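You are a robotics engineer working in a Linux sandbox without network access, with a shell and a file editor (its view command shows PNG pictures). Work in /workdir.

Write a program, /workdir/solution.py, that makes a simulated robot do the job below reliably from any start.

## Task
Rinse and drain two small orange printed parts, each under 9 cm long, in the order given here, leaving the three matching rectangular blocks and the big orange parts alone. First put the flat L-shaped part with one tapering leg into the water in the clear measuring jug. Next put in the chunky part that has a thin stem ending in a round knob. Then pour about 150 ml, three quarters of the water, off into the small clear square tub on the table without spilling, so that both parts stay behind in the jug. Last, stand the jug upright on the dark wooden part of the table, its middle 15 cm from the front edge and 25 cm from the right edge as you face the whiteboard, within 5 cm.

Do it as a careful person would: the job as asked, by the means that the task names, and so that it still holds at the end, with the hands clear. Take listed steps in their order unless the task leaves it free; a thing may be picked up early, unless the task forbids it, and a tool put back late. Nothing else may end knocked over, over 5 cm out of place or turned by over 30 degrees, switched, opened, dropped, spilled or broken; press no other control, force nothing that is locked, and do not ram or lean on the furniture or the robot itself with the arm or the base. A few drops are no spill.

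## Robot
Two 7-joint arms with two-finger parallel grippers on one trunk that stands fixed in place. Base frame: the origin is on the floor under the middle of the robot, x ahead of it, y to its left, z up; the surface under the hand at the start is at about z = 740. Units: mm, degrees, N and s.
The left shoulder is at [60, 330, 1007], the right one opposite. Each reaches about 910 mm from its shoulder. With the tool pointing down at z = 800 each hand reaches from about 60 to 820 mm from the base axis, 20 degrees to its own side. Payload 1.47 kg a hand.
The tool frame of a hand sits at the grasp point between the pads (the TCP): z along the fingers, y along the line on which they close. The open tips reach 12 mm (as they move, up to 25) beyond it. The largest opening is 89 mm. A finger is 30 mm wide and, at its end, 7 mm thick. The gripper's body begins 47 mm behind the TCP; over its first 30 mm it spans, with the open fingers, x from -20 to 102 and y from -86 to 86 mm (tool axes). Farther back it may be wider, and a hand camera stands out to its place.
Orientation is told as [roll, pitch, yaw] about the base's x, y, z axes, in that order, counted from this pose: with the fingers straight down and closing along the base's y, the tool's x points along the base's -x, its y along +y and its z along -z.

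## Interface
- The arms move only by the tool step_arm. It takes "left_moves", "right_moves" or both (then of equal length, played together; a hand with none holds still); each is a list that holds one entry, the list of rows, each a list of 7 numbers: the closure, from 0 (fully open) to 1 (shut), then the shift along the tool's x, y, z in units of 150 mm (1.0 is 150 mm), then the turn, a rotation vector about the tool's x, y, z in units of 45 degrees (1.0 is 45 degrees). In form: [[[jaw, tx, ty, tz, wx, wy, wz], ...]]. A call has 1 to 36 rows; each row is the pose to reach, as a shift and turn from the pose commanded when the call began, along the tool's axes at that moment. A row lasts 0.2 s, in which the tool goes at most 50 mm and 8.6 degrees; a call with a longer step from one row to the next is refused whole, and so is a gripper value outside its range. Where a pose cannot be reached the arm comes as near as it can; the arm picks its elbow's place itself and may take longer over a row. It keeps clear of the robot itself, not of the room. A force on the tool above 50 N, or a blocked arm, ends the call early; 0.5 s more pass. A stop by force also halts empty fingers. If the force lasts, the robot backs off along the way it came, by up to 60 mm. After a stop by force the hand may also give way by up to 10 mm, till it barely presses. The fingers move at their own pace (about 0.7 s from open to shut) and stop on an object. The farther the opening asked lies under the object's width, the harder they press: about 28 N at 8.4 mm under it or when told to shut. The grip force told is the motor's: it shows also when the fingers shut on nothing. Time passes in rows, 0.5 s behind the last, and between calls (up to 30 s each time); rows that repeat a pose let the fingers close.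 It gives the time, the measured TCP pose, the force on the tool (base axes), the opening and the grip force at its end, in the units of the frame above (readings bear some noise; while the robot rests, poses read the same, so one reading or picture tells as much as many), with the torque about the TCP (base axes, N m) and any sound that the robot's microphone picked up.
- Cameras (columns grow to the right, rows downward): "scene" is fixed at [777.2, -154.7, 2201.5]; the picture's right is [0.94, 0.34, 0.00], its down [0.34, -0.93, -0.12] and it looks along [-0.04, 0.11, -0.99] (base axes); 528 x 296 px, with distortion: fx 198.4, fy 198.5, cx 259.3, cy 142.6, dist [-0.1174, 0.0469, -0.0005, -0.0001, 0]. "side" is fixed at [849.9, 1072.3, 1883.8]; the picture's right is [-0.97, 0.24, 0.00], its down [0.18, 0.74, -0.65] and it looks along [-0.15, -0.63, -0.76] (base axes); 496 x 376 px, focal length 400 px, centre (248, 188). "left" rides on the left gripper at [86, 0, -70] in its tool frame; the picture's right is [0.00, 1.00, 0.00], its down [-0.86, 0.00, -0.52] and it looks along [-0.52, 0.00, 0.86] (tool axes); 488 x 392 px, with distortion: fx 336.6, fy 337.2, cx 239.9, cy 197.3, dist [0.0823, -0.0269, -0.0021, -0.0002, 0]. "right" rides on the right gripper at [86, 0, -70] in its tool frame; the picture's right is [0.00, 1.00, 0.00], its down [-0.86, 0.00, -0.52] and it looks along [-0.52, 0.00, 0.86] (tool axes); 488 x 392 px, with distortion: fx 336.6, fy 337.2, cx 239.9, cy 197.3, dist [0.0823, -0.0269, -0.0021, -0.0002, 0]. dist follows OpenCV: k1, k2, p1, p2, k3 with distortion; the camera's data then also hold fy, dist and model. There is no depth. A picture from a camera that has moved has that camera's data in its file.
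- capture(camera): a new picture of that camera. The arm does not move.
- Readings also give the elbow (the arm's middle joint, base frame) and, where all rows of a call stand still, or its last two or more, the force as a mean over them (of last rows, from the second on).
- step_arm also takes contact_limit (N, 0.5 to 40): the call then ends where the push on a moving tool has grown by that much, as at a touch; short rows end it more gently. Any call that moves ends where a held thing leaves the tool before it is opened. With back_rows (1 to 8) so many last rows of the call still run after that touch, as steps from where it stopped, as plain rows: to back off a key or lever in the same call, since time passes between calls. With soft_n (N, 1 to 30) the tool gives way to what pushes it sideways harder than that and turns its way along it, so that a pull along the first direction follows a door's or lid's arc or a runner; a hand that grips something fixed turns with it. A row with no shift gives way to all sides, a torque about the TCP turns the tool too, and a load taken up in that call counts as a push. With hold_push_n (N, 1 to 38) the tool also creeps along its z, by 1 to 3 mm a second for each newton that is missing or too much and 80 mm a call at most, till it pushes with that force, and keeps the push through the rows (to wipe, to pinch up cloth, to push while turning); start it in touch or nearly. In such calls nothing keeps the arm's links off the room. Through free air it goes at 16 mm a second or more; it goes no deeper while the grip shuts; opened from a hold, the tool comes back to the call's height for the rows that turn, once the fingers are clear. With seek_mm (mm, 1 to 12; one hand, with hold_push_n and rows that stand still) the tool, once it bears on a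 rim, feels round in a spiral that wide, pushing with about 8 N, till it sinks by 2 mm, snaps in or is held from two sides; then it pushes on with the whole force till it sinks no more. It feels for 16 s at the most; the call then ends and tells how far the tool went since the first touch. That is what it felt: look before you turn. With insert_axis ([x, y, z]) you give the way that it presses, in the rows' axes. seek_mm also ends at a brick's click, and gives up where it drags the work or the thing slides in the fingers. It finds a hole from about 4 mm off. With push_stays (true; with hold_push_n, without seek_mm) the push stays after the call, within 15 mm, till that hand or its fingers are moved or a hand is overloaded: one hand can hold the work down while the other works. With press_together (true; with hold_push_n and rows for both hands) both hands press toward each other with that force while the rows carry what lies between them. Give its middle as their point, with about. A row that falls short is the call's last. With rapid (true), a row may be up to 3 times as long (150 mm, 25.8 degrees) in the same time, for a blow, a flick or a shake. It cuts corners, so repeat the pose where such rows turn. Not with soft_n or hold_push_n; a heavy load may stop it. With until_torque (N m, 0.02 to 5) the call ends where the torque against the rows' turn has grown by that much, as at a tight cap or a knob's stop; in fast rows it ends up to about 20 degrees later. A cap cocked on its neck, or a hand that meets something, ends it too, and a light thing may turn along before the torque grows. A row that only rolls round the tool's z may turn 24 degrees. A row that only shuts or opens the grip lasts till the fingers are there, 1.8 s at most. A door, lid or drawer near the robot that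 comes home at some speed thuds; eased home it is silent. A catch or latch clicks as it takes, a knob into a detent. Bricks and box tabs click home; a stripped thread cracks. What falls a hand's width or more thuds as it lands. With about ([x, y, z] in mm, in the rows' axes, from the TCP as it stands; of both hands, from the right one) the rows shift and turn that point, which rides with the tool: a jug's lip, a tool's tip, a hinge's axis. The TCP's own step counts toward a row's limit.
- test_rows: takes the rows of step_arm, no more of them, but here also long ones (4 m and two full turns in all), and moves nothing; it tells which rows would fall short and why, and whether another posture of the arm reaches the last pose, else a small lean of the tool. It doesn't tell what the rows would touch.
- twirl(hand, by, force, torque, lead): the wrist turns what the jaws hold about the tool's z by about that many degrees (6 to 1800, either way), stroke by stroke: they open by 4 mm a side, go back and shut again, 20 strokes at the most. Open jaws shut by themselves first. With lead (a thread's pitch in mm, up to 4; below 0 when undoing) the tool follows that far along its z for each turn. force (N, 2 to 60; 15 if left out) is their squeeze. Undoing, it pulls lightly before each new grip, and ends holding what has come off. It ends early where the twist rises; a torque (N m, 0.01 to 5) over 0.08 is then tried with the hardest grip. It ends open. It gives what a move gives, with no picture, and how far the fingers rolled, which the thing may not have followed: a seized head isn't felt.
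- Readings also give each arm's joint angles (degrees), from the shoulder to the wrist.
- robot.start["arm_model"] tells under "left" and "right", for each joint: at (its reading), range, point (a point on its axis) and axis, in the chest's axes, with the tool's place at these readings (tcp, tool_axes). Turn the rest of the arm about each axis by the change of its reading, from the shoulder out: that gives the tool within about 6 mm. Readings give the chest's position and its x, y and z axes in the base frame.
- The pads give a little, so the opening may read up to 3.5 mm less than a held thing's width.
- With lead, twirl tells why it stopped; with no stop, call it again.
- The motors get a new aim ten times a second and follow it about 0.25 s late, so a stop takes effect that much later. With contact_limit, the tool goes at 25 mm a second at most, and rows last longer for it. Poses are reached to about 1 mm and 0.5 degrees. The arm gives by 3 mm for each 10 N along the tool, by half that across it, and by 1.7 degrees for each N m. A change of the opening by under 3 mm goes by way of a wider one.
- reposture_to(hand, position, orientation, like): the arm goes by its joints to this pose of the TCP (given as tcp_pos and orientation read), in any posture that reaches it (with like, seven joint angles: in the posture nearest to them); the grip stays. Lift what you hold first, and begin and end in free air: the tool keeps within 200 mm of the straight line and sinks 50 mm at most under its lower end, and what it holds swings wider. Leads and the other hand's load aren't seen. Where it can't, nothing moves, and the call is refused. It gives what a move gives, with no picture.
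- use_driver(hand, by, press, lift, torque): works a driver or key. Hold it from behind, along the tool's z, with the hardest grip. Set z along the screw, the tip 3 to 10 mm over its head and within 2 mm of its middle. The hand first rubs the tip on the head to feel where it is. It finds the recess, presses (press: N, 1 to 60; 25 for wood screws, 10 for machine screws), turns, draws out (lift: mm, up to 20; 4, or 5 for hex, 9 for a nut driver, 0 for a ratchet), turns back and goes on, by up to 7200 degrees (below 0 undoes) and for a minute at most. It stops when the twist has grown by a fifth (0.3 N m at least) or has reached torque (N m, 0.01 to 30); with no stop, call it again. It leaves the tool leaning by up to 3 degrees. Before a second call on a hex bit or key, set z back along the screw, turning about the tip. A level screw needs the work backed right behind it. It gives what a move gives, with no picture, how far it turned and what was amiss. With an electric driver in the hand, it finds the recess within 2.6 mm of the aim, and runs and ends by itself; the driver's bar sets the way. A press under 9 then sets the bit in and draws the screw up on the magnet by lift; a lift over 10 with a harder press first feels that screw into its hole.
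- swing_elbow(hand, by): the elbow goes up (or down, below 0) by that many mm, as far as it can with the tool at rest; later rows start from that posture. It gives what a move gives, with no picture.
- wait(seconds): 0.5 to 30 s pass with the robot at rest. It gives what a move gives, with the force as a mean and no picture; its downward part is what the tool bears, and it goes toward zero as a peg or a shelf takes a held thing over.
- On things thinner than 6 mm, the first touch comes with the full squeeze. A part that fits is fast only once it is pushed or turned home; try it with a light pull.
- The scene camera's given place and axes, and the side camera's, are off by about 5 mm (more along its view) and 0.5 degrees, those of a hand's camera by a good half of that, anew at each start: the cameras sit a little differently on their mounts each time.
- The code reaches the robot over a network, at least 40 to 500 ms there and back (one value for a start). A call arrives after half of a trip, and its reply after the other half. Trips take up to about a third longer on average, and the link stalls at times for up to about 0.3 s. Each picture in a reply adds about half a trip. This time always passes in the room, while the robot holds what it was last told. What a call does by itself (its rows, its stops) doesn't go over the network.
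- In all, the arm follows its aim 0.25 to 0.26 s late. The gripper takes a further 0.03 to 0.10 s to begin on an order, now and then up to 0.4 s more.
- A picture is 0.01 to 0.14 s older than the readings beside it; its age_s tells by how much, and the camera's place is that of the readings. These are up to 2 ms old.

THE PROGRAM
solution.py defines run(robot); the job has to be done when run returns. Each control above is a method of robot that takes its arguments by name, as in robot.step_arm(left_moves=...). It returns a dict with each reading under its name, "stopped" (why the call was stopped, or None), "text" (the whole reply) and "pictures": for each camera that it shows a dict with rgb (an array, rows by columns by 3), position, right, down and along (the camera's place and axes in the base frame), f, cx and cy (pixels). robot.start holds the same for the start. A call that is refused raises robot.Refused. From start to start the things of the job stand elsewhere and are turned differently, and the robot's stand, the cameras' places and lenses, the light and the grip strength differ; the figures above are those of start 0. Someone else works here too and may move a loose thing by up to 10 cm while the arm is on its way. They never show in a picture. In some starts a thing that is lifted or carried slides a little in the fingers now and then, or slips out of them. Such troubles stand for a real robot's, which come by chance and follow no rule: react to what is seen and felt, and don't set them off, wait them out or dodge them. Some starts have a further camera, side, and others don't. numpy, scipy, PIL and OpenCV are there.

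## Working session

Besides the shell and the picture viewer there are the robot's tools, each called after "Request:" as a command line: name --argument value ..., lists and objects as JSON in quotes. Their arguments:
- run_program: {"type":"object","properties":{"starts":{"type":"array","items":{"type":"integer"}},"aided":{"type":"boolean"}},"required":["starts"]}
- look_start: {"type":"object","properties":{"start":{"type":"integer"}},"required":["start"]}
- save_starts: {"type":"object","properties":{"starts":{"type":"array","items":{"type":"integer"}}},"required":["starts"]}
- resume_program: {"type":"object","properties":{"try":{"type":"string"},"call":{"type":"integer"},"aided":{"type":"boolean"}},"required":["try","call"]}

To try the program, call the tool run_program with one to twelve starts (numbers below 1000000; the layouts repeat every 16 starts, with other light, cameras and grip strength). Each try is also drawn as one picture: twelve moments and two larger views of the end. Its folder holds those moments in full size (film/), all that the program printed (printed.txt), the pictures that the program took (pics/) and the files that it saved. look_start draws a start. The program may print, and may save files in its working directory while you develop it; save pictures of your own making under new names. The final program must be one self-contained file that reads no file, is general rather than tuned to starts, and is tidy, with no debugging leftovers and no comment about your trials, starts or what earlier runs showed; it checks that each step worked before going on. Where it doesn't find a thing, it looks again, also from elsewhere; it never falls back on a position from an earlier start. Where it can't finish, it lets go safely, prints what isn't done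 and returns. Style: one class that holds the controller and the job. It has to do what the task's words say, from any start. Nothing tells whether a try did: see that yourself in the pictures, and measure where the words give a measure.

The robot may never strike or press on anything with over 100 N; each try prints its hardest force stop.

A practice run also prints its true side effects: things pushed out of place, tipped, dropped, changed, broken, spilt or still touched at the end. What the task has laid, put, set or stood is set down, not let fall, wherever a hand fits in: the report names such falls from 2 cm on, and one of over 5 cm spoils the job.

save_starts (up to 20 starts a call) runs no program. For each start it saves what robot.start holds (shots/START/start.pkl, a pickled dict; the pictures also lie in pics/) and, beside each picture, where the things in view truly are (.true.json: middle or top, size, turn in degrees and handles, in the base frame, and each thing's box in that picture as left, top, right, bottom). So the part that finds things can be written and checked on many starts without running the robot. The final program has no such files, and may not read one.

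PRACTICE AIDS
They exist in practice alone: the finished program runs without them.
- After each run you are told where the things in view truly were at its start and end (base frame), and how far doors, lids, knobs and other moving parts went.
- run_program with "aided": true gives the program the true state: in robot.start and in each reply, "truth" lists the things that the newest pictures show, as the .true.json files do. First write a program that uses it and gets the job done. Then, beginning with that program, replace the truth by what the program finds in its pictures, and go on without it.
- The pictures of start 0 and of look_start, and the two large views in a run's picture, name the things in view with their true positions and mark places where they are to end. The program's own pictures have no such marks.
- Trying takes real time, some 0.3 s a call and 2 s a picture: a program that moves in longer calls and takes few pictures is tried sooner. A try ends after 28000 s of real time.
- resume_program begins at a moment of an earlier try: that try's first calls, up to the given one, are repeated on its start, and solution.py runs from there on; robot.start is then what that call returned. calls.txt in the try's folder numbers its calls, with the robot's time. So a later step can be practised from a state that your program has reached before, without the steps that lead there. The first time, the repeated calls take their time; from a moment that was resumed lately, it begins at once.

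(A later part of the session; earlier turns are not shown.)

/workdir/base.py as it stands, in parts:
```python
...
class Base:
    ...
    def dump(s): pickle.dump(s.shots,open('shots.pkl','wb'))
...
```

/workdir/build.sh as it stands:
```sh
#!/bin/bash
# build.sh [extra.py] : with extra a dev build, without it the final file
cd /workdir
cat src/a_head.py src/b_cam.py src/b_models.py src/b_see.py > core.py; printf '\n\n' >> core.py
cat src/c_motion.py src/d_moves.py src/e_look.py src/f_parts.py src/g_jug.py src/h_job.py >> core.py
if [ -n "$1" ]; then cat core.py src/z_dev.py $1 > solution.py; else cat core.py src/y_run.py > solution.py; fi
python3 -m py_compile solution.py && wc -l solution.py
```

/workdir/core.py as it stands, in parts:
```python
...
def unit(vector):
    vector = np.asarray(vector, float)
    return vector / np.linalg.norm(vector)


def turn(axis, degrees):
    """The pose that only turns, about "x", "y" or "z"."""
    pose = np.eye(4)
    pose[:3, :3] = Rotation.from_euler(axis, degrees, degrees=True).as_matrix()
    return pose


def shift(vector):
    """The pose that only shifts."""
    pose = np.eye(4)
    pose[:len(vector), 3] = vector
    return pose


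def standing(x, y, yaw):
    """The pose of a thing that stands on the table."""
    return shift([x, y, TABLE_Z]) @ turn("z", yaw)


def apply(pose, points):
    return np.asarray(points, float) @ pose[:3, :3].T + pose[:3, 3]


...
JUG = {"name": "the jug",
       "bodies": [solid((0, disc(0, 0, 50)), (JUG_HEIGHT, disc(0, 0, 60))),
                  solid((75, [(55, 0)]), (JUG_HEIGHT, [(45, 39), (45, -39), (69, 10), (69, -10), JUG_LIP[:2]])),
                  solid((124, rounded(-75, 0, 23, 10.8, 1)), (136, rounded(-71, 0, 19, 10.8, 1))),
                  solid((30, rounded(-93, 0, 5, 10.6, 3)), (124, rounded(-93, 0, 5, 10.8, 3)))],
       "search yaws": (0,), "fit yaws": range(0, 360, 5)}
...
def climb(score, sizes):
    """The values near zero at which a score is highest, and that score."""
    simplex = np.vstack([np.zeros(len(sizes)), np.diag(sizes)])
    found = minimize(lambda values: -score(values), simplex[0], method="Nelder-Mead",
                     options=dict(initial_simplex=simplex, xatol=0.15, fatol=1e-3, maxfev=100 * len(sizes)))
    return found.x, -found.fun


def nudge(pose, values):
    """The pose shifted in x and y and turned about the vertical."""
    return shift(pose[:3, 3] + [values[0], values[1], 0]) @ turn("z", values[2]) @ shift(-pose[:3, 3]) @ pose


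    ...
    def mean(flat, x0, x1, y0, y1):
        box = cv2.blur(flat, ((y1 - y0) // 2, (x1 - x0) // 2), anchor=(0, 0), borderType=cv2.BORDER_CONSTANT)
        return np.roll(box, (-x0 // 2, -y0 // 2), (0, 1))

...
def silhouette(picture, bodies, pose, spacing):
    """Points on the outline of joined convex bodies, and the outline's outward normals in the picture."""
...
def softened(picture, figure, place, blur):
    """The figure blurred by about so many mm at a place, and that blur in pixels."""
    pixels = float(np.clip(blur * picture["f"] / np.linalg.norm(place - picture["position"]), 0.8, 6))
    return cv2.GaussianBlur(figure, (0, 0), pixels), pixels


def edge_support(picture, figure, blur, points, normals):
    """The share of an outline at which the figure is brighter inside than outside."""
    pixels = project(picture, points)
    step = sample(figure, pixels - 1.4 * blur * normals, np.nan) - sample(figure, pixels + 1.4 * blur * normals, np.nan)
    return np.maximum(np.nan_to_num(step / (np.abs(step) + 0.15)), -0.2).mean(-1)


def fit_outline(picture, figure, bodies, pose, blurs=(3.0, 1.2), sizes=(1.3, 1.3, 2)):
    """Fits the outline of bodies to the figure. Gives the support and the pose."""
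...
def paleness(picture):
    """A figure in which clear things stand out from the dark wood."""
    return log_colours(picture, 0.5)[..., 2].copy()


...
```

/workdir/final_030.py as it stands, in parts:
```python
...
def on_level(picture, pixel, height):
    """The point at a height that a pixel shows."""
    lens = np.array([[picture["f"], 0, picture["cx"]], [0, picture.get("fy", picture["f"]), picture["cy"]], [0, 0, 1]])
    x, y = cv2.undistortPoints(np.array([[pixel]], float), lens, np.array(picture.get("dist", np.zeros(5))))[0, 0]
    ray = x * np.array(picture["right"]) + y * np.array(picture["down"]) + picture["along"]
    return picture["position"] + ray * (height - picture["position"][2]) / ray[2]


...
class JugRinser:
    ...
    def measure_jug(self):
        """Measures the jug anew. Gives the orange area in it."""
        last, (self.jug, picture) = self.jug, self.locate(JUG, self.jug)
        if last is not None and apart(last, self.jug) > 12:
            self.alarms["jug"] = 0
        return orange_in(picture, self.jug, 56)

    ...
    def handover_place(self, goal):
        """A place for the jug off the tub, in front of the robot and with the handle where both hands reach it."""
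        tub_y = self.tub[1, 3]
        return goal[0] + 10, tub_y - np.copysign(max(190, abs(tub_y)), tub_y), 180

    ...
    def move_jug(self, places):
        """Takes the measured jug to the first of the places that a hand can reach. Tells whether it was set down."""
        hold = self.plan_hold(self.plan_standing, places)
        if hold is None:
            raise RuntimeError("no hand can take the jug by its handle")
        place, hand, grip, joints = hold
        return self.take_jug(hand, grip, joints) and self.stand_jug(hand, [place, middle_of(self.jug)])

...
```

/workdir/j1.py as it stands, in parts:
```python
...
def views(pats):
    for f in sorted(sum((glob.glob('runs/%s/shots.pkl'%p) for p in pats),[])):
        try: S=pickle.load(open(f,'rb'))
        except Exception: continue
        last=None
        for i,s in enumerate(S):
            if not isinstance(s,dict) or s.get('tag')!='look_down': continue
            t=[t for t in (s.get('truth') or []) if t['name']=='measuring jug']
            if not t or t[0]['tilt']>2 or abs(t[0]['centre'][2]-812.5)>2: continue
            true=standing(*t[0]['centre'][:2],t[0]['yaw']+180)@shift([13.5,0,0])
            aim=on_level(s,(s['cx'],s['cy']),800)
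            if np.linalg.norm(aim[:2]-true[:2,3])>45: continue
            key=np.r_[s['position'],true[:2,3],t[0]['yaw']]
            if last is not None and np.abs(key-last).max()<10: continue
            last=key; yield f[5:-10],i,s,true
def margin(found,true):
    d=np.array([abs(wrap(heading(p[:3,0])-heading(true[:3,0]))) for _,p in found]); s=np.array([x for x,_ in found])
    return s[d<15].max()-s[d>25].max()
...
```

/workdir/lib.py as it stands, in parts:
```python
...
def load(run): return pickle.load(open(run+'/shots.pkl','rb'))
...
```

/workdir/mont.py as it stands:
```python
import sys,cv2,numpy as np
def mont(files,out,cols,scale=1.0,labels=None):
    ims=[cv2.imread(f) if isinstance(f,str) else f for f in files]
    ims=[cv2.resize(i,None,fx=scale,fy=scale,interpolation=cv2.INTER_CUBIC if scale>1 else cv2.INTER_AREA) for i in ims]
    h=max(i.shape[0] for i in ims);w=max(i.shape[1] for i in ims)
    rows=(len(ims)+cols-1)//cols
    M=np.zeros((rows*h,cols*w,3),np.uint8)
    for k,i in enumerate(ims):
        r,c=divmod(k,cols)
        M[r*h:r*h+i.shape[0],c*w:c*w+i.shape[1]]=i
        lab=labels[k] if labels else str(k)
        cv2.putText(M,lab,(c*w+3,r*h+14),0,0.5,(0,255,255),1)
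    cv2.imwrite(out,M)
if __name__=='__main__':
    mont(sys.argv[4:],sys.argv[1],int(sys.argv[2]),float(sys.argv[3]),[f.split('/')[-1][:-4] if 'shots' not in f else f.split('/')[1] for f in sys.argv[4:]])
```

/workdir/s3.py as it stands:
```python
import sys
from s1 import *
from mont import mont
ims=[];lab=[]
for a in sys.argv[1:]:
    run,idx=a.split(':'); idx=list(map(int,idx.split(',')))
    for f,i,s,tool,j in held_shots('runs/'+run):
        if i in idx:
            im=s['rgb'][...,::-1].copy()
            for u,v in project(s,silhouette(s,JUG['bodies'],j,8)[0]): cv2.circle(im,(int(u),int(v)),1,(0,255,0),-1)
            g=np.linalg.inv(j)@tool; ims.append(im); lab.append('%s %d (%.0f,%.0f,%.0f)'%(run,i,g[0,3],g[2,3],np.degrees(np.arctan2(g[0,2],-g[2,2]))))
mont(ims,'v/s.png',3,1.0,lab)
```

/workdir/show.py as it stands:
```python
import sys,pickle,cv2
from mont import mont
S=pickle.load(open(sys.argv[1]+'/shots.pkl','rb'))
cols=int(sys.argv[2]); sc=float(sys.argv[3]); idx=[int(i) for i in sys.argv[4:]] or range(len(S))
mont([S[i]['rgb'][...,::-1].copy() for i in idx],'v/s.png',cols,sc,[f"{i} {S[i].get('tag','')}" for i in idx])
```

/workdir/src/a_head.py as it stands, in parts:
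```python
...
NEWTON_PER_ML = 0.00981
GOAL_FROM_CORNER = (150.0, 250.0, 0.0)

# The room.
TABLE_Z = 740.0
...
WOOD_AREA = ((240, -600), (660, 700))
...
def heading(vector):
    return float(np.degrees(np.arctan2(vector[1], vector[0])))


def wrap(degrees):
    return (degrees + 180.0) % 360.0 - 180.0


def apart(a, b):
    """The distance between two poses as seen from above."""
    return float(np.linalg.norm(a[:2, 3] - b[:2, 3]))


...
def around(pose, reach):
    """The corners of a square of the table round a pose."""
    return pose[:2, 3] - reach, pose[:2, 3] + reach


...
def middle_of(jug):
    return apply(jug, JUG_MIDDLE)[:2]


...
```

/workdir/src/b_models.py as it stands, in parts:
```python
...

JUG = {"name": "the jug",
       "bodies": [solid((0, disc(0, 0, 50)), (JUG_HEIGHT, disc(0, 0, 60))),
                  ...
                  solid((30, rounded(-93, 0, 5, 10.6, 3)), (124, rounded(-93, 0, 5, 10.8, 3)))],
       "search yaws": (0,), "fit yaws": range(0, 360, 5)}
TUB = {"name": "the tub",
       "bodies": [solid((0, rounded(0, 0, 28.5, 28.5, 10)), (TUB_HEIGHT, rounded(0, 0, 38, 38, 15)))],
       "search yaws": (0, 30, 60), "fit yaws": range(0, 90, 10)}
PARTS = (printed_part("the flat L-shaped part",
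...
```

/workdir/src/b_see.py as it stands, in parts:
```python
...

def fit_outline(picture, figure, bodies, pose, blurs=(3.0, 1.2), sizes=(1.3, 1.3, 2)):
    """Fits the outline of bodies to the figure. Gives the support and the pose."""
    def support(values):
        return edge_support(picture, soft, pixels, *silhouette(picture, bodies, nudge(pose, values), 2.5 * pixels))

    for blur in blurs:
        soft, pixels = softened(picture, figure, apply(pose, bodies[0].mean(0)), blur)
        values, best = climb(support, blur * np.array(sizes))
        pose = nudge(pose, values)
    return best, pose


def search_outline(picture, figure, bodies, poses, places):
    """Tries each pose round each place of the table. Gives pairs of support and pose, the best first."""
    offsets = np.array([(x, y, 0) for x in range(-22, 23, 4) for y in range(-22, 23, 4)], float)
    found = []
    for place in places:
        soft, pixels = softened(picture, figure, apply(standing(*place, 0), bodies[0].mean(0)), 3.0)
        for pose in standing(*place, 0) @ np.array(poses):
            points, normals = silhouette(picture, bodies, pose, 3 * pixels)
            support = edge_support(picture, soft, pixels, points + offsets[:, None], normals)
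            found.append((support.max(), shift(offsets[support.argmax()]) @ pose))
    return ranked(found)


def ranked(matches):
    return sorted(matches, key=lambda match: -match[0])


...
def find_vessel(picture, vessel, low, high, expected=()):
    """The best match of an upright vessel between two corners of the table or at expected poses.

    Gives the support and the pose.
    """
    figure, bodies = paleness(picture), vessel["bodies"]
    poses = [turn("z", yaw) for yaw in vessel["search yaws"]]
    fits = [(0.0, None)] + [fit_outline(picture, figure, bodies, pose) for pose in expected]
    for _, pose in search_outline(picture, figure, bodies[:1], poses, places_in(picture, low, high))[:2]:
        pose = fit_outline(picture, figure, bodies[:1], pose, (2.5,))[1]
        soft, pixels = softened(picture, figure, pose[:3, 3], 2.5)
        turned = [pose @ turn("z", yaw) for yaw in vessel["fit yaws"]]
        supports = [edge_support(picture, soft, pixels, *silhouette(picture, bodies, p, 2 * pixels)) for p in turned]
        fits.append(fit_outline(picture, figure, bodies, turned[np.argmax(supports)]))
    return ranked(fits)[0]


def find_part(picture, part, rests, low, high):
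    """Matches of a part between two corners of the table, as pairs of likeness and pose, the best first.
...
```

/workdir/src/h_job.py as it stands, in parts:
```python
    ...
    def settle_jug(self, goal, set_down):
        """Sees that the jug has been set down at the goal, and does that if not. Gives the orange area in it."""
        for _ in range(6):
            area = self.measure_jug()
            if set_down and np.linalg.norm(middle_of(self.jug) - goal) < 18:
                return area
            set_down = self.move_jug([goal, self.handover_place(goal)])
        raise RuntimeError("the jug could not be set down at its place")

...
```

```bash
cd /workdir && cat > j2.py <<'E'
from j1 import *
def fit4(picture, figure, bodies, pose, blurs=(3.0,1.2)):
    cam=np.array(picture['position'])
    def moved(v):
        p=nudge(pose,v); return shift(v[3]*unit(cam-apply(p,[0,0,145])))@p
    def support(values):
        return edge_support(picture, soft, pixels, *silhouette(picture, bodies, moved(values), 2.5 * pixels))
    tot=np.zeros(4)
    for blur in blurs:
        soft, pixels = softened(picture, figure, apply(pose, bodies[0].mean(0)), blur)
        values, best = climb(lambda v:support(tot+v), blur * np.array((1.3,1.3,2,2))); tot+=values
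    return best, nudge(pose,tot), tot[3]
out=[]
for f,i,s,true in views(sys.argv[2:]):
    fig=paleness(s); B=JUG['bodies']
    pose=fit_outline(s,fig,B[:1],standing(*true[:2,3],0),(2.5,))[1]
    soft,px=softened(s,fig,pose[:3,3],2.5); sc=[]
    for y in range(0,360,5):
        p=pose@turn('z',y); pts,nr=silhouette(s,B,p,2*px); far=np.linalg.norm(pts[:,:2]-p[:2,3],axis=1)>74
        sc.append((edge_support(s,soft,px,pts,nr),edge_support(s,soft,px,pts[far],nr[far]) if far.any() else 0,p))
    ms=[margin([(a+w*b,p) for a,b,p in sc],true)/(1+w) for w in (0,0.5,1)]
    start=max(sc,key=lambda r:r[0]+0.5*r[1])[2]
    s3,p3=fit_outline(s,fig,B,start); s4,p4,dz=fit4(s,fig,B,start)
    out.append((f,i,*ms,s3,s4,dz,*apply(np.linalg.inv(true),p3[:3,3])[:2],*apply(np.linalg.inv(true),p4[:3,3])[:2]))
pickle.dump(out,open(sys.argv[1],'wb'))
E
(timeout 500 python3 j2.py ja.pkl '01[89]*' '024*' &) ; timeout 500 python3 j2.py jb.pkl '02[7-9]*' '031*'; while pgrep -f j2.py >/dev/null; do sleep 2; done; python3 - <<'E'
import pickle,numpy as np
o=pickle.load(open('/workdir/ja.pkl','rb'))+pickle.load(open('/workdir/jb.pkl','rb')); A=np.array([r[2:] for r in o]); np.set_printoptions(precision=2,suppress=True,linewidth=150)
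print(len(o),'m0 m.5 m1 s3 s4 dz ex3 ey3 ex4 ey4'); print(np.percentile(A,[0,2,10,50,90,100],axis=0)); print(A.std(0))
for r in sorted(o,key=lambda r:r[5])[:9]: print(r[0],r[1],np.array(r[2:]))
E
python3 s3.py 2>/dev/null; python3 show.py runs/018_start30 3 1.0 10 12 14
```

```text
171 m0 m.5 m1 s3 s4 dz ex3 ey3 ex4 ey4
[[-0.06 -0.1  -0.12  0.34  0.33 -4.3  -6.61 -6.33 -6.39 -6.22]
 [ 0.03 -0.01 -0.03  0.45  0.51 -3.93 -4.33 -5.74 -4.42 -5.76]
 [ 0.09  0.09  0.08  0.65  0.68 -1.97 -1.98 -3.64 -1.44 -3.64]
 [ 0.15  0.2   0.22  0.71  0.75  1.46  1.   -0.52  0.71 -0.59]
 [ 0.23  0.34  0.39  0.77  0.79  5.42  3.74  1.71  3.78  1.55]
 [ 0.27  0.38  0.45  0.8   0.8  11.44  5.89  6.17  5.92  6.16]]
[0.06 0.1  0.12 0.07 0.07 3.06 2.36 2.33 2.31 2.32]
018_start30 10 [-0.02 -0.07 -0.1   0.34  0.35  3.18  0.66 -3.01  0.42 -2.68]
018_start30 12 [ 0.02  0.17  0.25  0.34  0.33  6.46 -3.21 -3.33 -1.16 -4.3 ]
018_start30 14 [ 0.04  0.   -0.02  0.4   0.39  0.73  0.53 -2.52  0.68 -2.52]
031_start74 0 [-0.02 -0.01 -0.01  0.44  0.5   8.54  1.05 -1.6   5.61 -3.03]
031_start74 10 [-0.06 -0.1  -0.12  0.46  0.51  8.49  2.62 -1.03  5.69 -3.52]
024_start35 36 [ 0.04 -0.01 -0.04  0.51  0.51 -1.59  2.9   1.38  2.87  1.47]
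031_start74 4 [ 0.04  0.06  0.05  0.55  0.75 11.27  1.74 -4.57 -1.37 -4.48]
031_start74 12 [ 0.08  0.2   0.24  0.56  0.75 11.44  2.02 -3.72 -1.05 -4.63]
018_start25 1 [ 0.11  0.12  0.12  0.62  0.76  7.73  2.63  0.4   0.77 -0.3 ]
```

View /workdir/v/s.png

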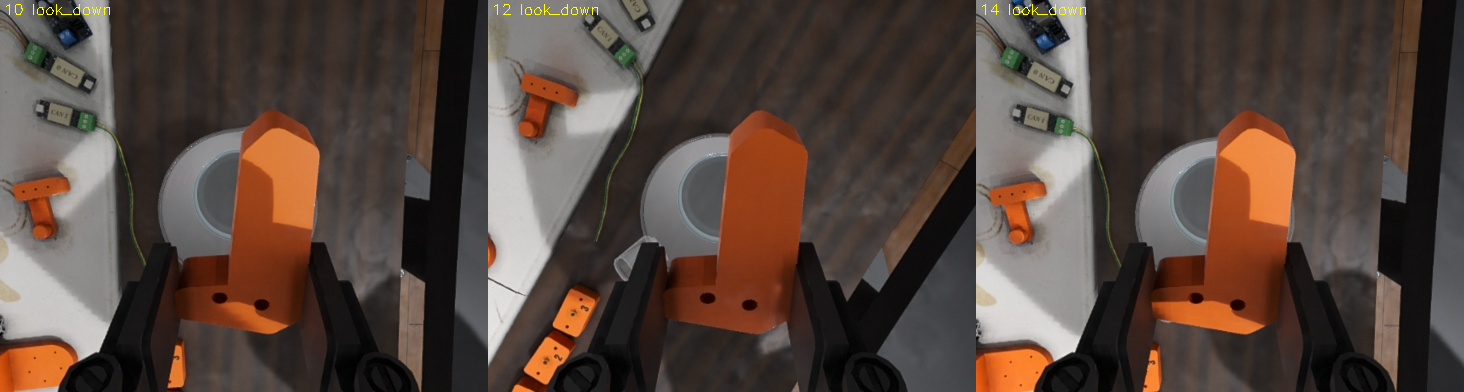

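```bash
cd /workdir && python3 - <<'E'
from j1 import *
o=pickle.load(open('ja.pkl','rb'))+pickle.load(open('jb.pkl','rb')); dz={(r[0],r[1]):r[7] for r in o}
last=None; acc={}
for f,i,s,true in views(['01[89]*','024*','02[7-9]*','031*']):
    t=[t for t in s['truth'] if t['name']=='measuring jug'][0]
    acc.setdefault((f[9:],tuple(t['size'])),{}).setdefault(s['cam'][0]+' f%.0f'%s['f'],[]).append(round(dz[f,i]))
for k,v in acc.items(): print(k,v)
E
cat src/b_cam.py
```

```text
('24', (173.0, 120.0, 145.0)) {'l f337': [0, 0, 0], 'r f337': [0, 1, 2, 1, 1, 2, 0, 1, 2]}
('25', (173.0, 120.0, 145.0)) {'l f337': [8, 8, 8], 'r f337': [-4]}
('26', (173.0, 120.0, 145.0)) {'l f337': [2, 2], 'r f337': [0]}
('28', (173.0, 120.0, 145.0)) {'l f337': [0, -1], 'r f337': [2, 2, 3]}
('29', (173.0, 120.0, 145.0)) {'l f337': [-4, -4, -4, -4], 'r f337': [6, 7]}
('30', (173.0, 120.0, 145.0)) {'l f337': [5, 3, 6, 1, 6, 6, 5], 'r f337': [-1]}
('31', (173.0, 120.0, 145.0)) {'l f337': [4, 5], 'r f337': [1, 2]}
('32', (173.0, 120.0, 145.0)) {'l f337': [-1, -1], 'r f337': [8]}
('33', (173.0, 120.0, 145.0)) {'l f337': [3, 4, 2, 3, 4, 4, 3, 4, 4], 'r f337': [-1, -2, -2, -1, -1, -2, -2, -2, -2]}
('34', (173.0, 120.0, 145.0)) {'l f337': [-4, -4], 'r f337': [4, 3, 4]}
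('36', (173.0, 120.0, 145.0)) {'l f337': [6, 6], 'r f337': [2, 2, 3]}
('37', (173.0, 120.0, 145.0)) {'l f337': [5, 5, 4], 'r f337': [-1, -1]}
('0', (173.0, 120.0, 145.0)) {'l f337': [-1, 0], 'r f337': [-3]}
('3', (173.0, 120.0, 145.0)) {'l f337': [5, 5], 'r f337': [0, 1, 1]}
('35', (173.0, 120.0, 145.0)) {'l f337': [1, 1], 'r f337': [4, -2]}
('38', (173.0, 120.0, 145.0)) {'r f337': [0, -1, 0, 0, 0, -1, 0, 0, 0, -1, 1]}
('39', (173.0, 120.0, 145.0)) {'l f337': [2, 1, 2], 'r f337': [3, 3]}
('40', (173.0, 120.0, 145.0)) {'l f337': [-3], 'r f337': [-3, -2, -1]}
('50', (173.0, 120.0, 145.0)) {'l f337': [3, 3, 3, 3], 'r f337': [0, 0, 1, 0, 0, 1]}
('55', (173.0, 120.0, 145.0)) {'l f337': [5, 4, 5, 5, 4, 5], 'r f337': [-2, -2]}
('60', (173.0, 120.0, 145.0)) {'l f337': [4, 3, 3], 'r f337': [4, 4]}
('61', (173.0, 120.0, 145.0)) {'l f337': [5, 4, 4, 4, 3, 4, 5], 'r f337': [-1, -1, -1, -1]}
('62', (173.0, 120.0, 145.0)) {'l f337': [4, 5], 'r f337': [-2]}
('65', (173.0, 120.0, 145.0)) {'l f337': [-2, -1, -2], 'r f337': [0, -1]}
('66', (173.0, 120.0, 145.0)) {'l f337': [8], 'r f337': [0, 0, 0, 1]}
('67', (173.0, 120.0, 145.0)) {'l f337': [-4, -3], 'r f337': [1, 1, 2]}
('68', (173.0, 120.0, 145.0)) {'l f337': [2, 2], 'r f337': [3, 3, 4]}
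('74', (173.0, 120.0, 145.0)) {'r f337': [9, 8], 'l f337': [11, 11]}
def project(picture, points):
    """Pixels of points in the base frame."""
    axes = np.array([picture["right"], picture["down"], picture["along"]])
    local = (np.asarray(points, float) - picture["position"]) @ axes.T
    depth = np.maximum(local[..., 2], 1e-3)
    x, y = np.clip(local[..., 0] / depth, -1.5, 1.5), np.clip(local[..., 1] / depth, -1.2, 1.2)
    k1, k2, p1, p2, k3 = picture.get("dist", np.zeros(5))
    r = x * x + y * y
    radial = 1 + r * (k1 + r * (k2 + r * k3))
    u = x * radial + 2 * p1 * x * y + p2 * (r + 2 * x * x)
    v = y * radial + p1 * (r + 2 * y * y) + 2 * p2 * x * y
    return np.stack([u * picture["f"] + picture["cx"], v * picture.get("fy", picture["f"]) + picture["cy"]], -1)


def on_level(picture, pixel, height):
    """The point at a height that a pixel shows."""
    lens = np.array([[picture["f"], 0, picture["cx"]], [0, picture.get("fy", picture["f"]), picture["cy"]], [0, 0, 1]])
    x, y = cv2.undistortPoints(np.array([[pixel]], float), lens, np.array(picture.get("dist", np.zeros(5))))[0, 0]
    ray = x * np.array(picture["right"]) + y * np.array(picture["down"]) + picture["along"]
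    return picture["position"] + ray * (height - picture["position"][2]) / ray[2]
```

```bash
cd /workdir && python3 - <<'E'
p='src/b_see.py'; s=open(p).read()
old=s[s.index("def fit_outline("):s.index("def search_outline(")]
new='''def fit_outline(picture, figure, bodies, pose, blurs=(3.0, 1.2), sizes=(1.3, 1.3, 2, 2)):
    """Fits the outline of bodies to the figure. Gives the support and the pose.

    The sizes are the first steps in x, y and yaw. A fourth allows for a camera that is nearer or farther than told.
    """
    def support(values):
        seen = shift(12 * np.tanh(values[3:].sum() / 12) * toward_camera) @ nudge(pose, values)
        return edge_support(picture, soft, pixels, *silhouette(picture, bodies, seen, 2.5 * pixels))

    middle = apply(pose, bodies[0].mean(0))
    toward_camera, values = unit(picture["position"] - middle), np.zeros(len(sizes))
    for blur in blurs:
        soft, pixels = softened(picture, figure, middle, blur)
        change, best = climb(lambda change: support(values + change), blur * np.array(sizes))
        values = values + change
    return best, nudge(pose, values)


'''
s=s.replace(old,new)
old=s[s.index("        pose = fit_outline(picture, figure, bodies[:1], pose, (2.5,))[1]"):s.index("    return ranked(fits)[0]\n\n\ndef find_part")]
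new='''        place = fit_outline(picture, figure, bodies[:1], pose, (2.5,))[1][:2, 3]
        for yaws in vessel["fit yaws"]:
            turned = search_outline(picture, figure, bodies, [turn("z", yaw) for yaw in yaws], [place])
            fits.append(fit_outline(picture, figure, bodies, turned[0][1]))
'''
s=s.replace(old,new); open(p,'w').write(s)
p='src/b_models.py'; s=open(p).read()
s=s.replace('"fit yaws": range(0, 360, 5)}','"fit yaws": (range(0, 180, 5), range(180, 360, 5))}')
s=s.replace('"fit yaws": range(0, 90, 10)}','"fit yaws": (range(0, 90, 10),)}')
s=s.replace('JUG = {"name": "the jug",','# A vessel is fitted once for each range of its fit yaws, so that a spout is not taken for a handle.\nJUG = {"name": "the jug",')
open(p,'w').write(s)
p='src/h_job.py'; s=open(p).read()
old=s[s.index("        for _ in range(6):"):s.index('        raise RuntimeError("the jug could not be set down')]
new='''        for moves_left in range(5, -1, -1):
            area = self.measure_jug()
            if set_down and np.linalg.norm(middle_of(self.jug) - goal) < GOAL_TOLERANCE:
                return area
            if moves_left:
                set_down = self.move_jug([goal, self.handover_place(goal)])
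'''
s=s.replace(old,new); open(p,'w').write(s)
p='src/a_head.py'; s=open(p).read()
s=s.replace("GOAL_FROM_CORNER = (150.0, 250.0, 0.0)\n","GOAL_FROM_CORNER = (150.0, 250.0, 0.0)\nGOAL_TOLERANCE = 22.0\n"); open(p,'w').write(s)
E
./build.sh; cat > j3.py <<'E'
from j1 import *
import final_030 as OLD, core as NEW
def truth(s,name):
    t=[t for t in (s.get('truth') or []) if t['name']==name]
    if not t or t[0].get('tilt',0)>2: return None
    if name=='measuring jug': return standing(*t[0]['centre'][:2],t[0]['yaw']+180)@shift([13.5,0,0]) if abs(t[0]['centre'][2]-812.5)<2 else None
    return standing(*t[0]['centre'][:2],t[0]['yaw'])
out=[]
for f in sorted(sum((glob.glob('runs/%s/shots.pkl'%p) for p in sys.argv[2:]),[])):
    S=pickle.load(open(f,'rb')); cnt={}; tub=None
    for i,s in enumerate(S):
        j,t=truth(s,'measuring jug'),truth(s,'empty parts tub'); tub=tub if t is None else t; aim=on_level(s,(s['cx'],s['cy']),800)[:2]; jobs=[]
        near=lambda p:p is not None and np.linalg.norm(aim-p[:2,3])<45
        if s['tag']=='look_down':
            if near(j): jobs+=[('jug down','JUG',j,around(j,150),[]),('no tub','TUB',None,around(j,30),[])]
            if near(t): jobs+=[('tub down','TUB',t,around(t,150),[]),('no jug','JUG',None,around(t,30),[])]
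        elif s['tag'] in('watch_tub','sight_tub') and tub is not None: jobs+=[('tub '+(s['cam'] if s['cam'] in('scene','side') else 'hand'),'TUB',tub,around(s['tub'],130),[s['tub']])]
        elif s['tag']=='<genexpr>' and j is not None and apart(j,s['jug'])<12: jobs+=[('jug close','JUG',j,around(s['jug'],130),[s['jug']])]
        elif s['tag']=='views' and i==0 and j is not None: jobs+=[('jug far','JUG',j,WOOD_AREA,[])]
        for kind,v,true,area,exp in jobs:
            cnt[kind]=cnt.get(kind,0)+1
            if cnt[kind]>(6 if kind=='jug down' else 3 if kind in('jug close','tub hand') else 1): continue
            row=[kind,f[5:-10],i]
            for M in (OLD,NEW):
                t0=time.time(); sup,p=M.find_vessel(s,getattr(M,v),*area,exp)
                ok=true is not None and p is not None
                row+=[sup,apart(p,true) if ok else 0,abs(wrap((heading(p[:3,0])-heading(true[:3,0]))*(1 if v=='JUG' else 4)))/(1 if v=='JUG' else 4) if ok else 0,time.time()-t0]
            out.append(row)
    pickle.dump(out,open(sys.argv[1],'wb'))
E
cat > j4.py <<'E'
import pickle,numpy as np
o=pickle.load(open('/workdir/ja.pkl','rb'))+pickle.load(open('/workdir/jb.pkl','rb')); np.set_printoptions(precision=2,suppress=True,linewidth=150)
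for k in sorted({r[0] for r in o}):
    A=np.array([r[3:] for r in o if r[0]==k]); print(k,len(A))
    for n,a in (('old',A[:,:4]),('new',A[:,4:])): print('   ',n,'support',np.percentile(a[:,0],[0,10,50,100]),'err',np.percentile(a[:,1],[50,90,100]).round(1),'yaw',np.percentile(a[:,2],[90,100]).round(1),'%.1fs'%a[:,3].mean())
E
(timeout 560 python3 j3.py ja.pkl '031*' '029*' &) ; timeout 560 python3 j3.py jb.pkl '028*' '024*'; while pgrep -f j3.py >/dev/null; do sleep 2; done; python3 j4.py
```

```text
1284 solution.py
jug close 75
    old support [0.28 0.31 0.55 0.73] err [2.9 5.8 6.9] yaw [159.9 179. ] 0.5s
    new support [0.28 0.32 0.58 0.77] err [3.  5.9 8.4] yaw [156. 179.] 1.0s
jug down 134
    old support [0.44 0.66 0.73 0.8 ] err [2.5 5.3 7.5] yaw [  0.8 176.3] 0.4s
    new support [0.65 0.68 0.75 0.8 ] err [2.4 5.6 7.5] yaw [0.6 0.9] 0.8s
jug far 24
    old support [0.41 0.48 0.68 0.81] err [3.3 6.9 7.4] yaw [ 38.9 176.7] 0.5s
    new support [0.41 0.48 0.68 0.81] err [3.5 7.  7.8] yaw [ 38.5 177.8] 0.9s
no jug 24
    old support [0.2  0.21 0.23 0.26] err [0. 0. 0.] yaw [0. 0.] 0.3s
    new support [0.23 0.24 0.26 0.31] err [0. 0. 0.] yaw [0. 0.] 0.8s
no tub 25
    old support [0.23 0.24 0.26 0.31] err [0. 0. 0.] yaw [0. 0.] 0.1s
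    new support [0.21 0.23 0.26 0.33] err [0. 0. 0.] yaw [0. 0.] 0.1s
tub down 24
    old support [0.79 0.8  0.83 0.87] err [2.3 5.4 5.7] yaw [0.4 0.7] 0.2s
    new support [0.8  0.81 0.83 0.87] err [2.4 5.4 5.7] yaw [0.5 0.7] 0.2s
tub hand 72
    old support [0.4  0.47 0.74 0.86] err [  6.   22.4 135.6] yaw [12.  30.9] 0.1s
    new support [0.4  0.49 0.75 0.86] err [  6.   21.7 134.6] yaw [12.1 33.6] 0.2s
tub scene 24
    old support [0.78 0.78 0.82 0.87] err [ 9.9 19.8 22. ] yaw [3.9 5.1] 0.1s
    new support [0.78 0.78 0.83 0.87] err [ 9.8 19.9 22. ] yaw [4.4 6. ] 0.2s
tub side 24
    old support [0.47 0.55 0.83 0.87] err [10.4 19.4 31.7] yaw [17.9 42.5] 0.1s
    new support [0.48 0.55 0.83 0.87] err [10.1 18.9 32.3] yaw [17.9 28.5] 0.2s
```

```bash
cd /workdir && ls && wc -l solution.py && awk 'length>120' solution.py | head && python3 -c "import ast;ast.parse(open('solution.py').read())" && diff final_030.py solution.py
```

```text
__pycache__
base.py
base2.py
build.sh
cam.py
core.py
data.py
ex1.py
ex10.py
ex11.py
ex11a.py
ex11b.py
ex12.py
ex13.py
ex14.py
ex2.py
ex3.py
ex4.py
ex5.py
ex6.py
ex7.py
ex8.py
ex9.py
final_025.py
final_026.py
final_030.py
fits0.pkl
g1.py
h1.py
h2.py
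h3.py
j1.py
j2.py
j3.py
j4.py
ja.pkl
jb.pkl
k1.py
k_a.txt
k_b.txt
kin.py
lg.sh
lib.py
m_a.txt
m_all.txt
m_b.txt
m_rand.txt
mock.py
mont.py
old_pourplan.py
p1.py
p2.py
p3.py
p4.py
p5.py
p6.py
p7.py
p8.py
pics
q1.py
q2.py
r1.py
r2.py
r3.py
r4.py
r5.py
r6.py
r7.py
r8.py
r9.py
runs
s1.py
s2.py
s3.py
s4.py
s5.py
s6.py
s7.py
s7_0.002.pkl
s7_0.004.pkl
s7_0.008.pkl
s7_0.pkl
s7_m0.05.pkl
s7_m0.1.pkl
s7_m0.15.pkl
s7_mr0.3.pkl
s7_mr0.5.pkl
s8.py
s9.py
s9.txt
shots
show.py
solution.py
src
src_v1
src_v2
src_v3
src_v4
src_v5
src_v6
start0
t1.py
t2.py
t3.py
t4.py
t5.py
t6.py
t7.py
t8.py
t9.py
v
1284 solution.py
17a18
> GOAL_TOLERANCE = 22.0
291a293
> # A vessel is fitted once for each range of its fit yaws, so that a spout is not taken for a handle.
297c299
<        "search yaws": (0,), "fit yaws": range(0, 360, 5)}
---
>        "search yaws": (0,), "fit yaws": (range(0, 180, 5), range(180, 360, 5))}
300c302
<        "search yaws": (0, 30, 60), "fit yaws": range(0, 90, 10)}
---
>        "search yaws": (0, 30, 60), "fit yaws": (range(0, 90, 10),)}
403,404c405,409
< def fit_outline(picture, figure, bodies, pose, blurs=(3.0, 1.2), sizes=(1.3, 1.3, 2)):
<     """Fits the outline of bodies to the figure. Gives the support and the pose."""
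---
> def fit_outline(picture, figure, bodies, pose, blurs=(3.0, 1.2), sizes=(1.3, 1.3, 2, 2)):
>     """Fits the outline of bodies to the figure. Gives the support and the pose.
> 
>     The sizes are the first steps in x, y and yaw. A fourth allows for a camera that is nearer or farther than told.
>     """
406c411,412
<         return edge_support(picture, soft, pixels, *silhouette(picture, bodies, nudge(pose, values), 2.5 * pixels))
---
>         seen = shift(12 * np.tanh(values[3:].sum() / 12) * toward_camera) @ nudge(pose, values)
>         return edge_support(picture, soft, pixels, *silhouette(picture, bodies, seen, 2.5 * pixels))
407a414,415
>     middle = apply(pose, bodies[0].mean(0))
>     toward_camera, values = unit(picture["position"] - middle), np.zeros(len(sizes))
409,412c417,420
<         soft, pixels = softened(picture, figure, apply(pose, bodies[0].mean(0)), blur)
<         values, best = climb(support, blur * np.array(sizes))
<         pose = nudge(pose, values)
<     return best, pose
---
>         soft, pixels = softened(picture, figure, middle, blur)
>         change, best = climb(lambda change: support(values + change), blur * np.array(sizes))
>         values = values + change
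>     return best, nudge(pose, values)
473,477c481,484
<         pose = fit_outline(picture, figure, bodies[:1], pose, (2.5,))[1]
<         soft, pixels = softened(picture, figure, pose[:3, 3], 2.5)
<         turned = [pose @ turn("z", yaw) for yaw in vessel["fit yaws"]]
<         supports = [edge_support(picture, soft, pixels, *silhouette(picture, bodies, p, 2 * pixels)) for p in turned]
<         fits.append(fit_outline(picture, figure, bodies, turned[np.argmax(supports)]))
---
>         place = fit_outline(picture, figure, bodies[:1], pose, (2.5,))[1][:2, 3]
>         for yaws in vessel["fit yaws"]:
>             turned = search_outline(picture, figure, bodies, [turn("z", yaw) for yaw in yaws], [place])
>             fits.append(fit_outline(picture, figure, bodies, turned[0][1]))
1235c1242
<         for _ in range(6):
---
>         for moves_left in range(5, -1, -1):
1237c1244
<             if set_down and np.linalg.norm(middle_of(self.jug) - goal) < 18:
---
>             if set_down and np.linalg.norm(middle_of(self.jug) - goal) < GOAL_TOLERANCE:
1239c1246,1247
<             set_down = self.move_jug([goal, self.handover_place(goal)])
---
>             if moves_left:
>                 set_down = self.move_jug([goal, self.handover_place(goal)])
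```

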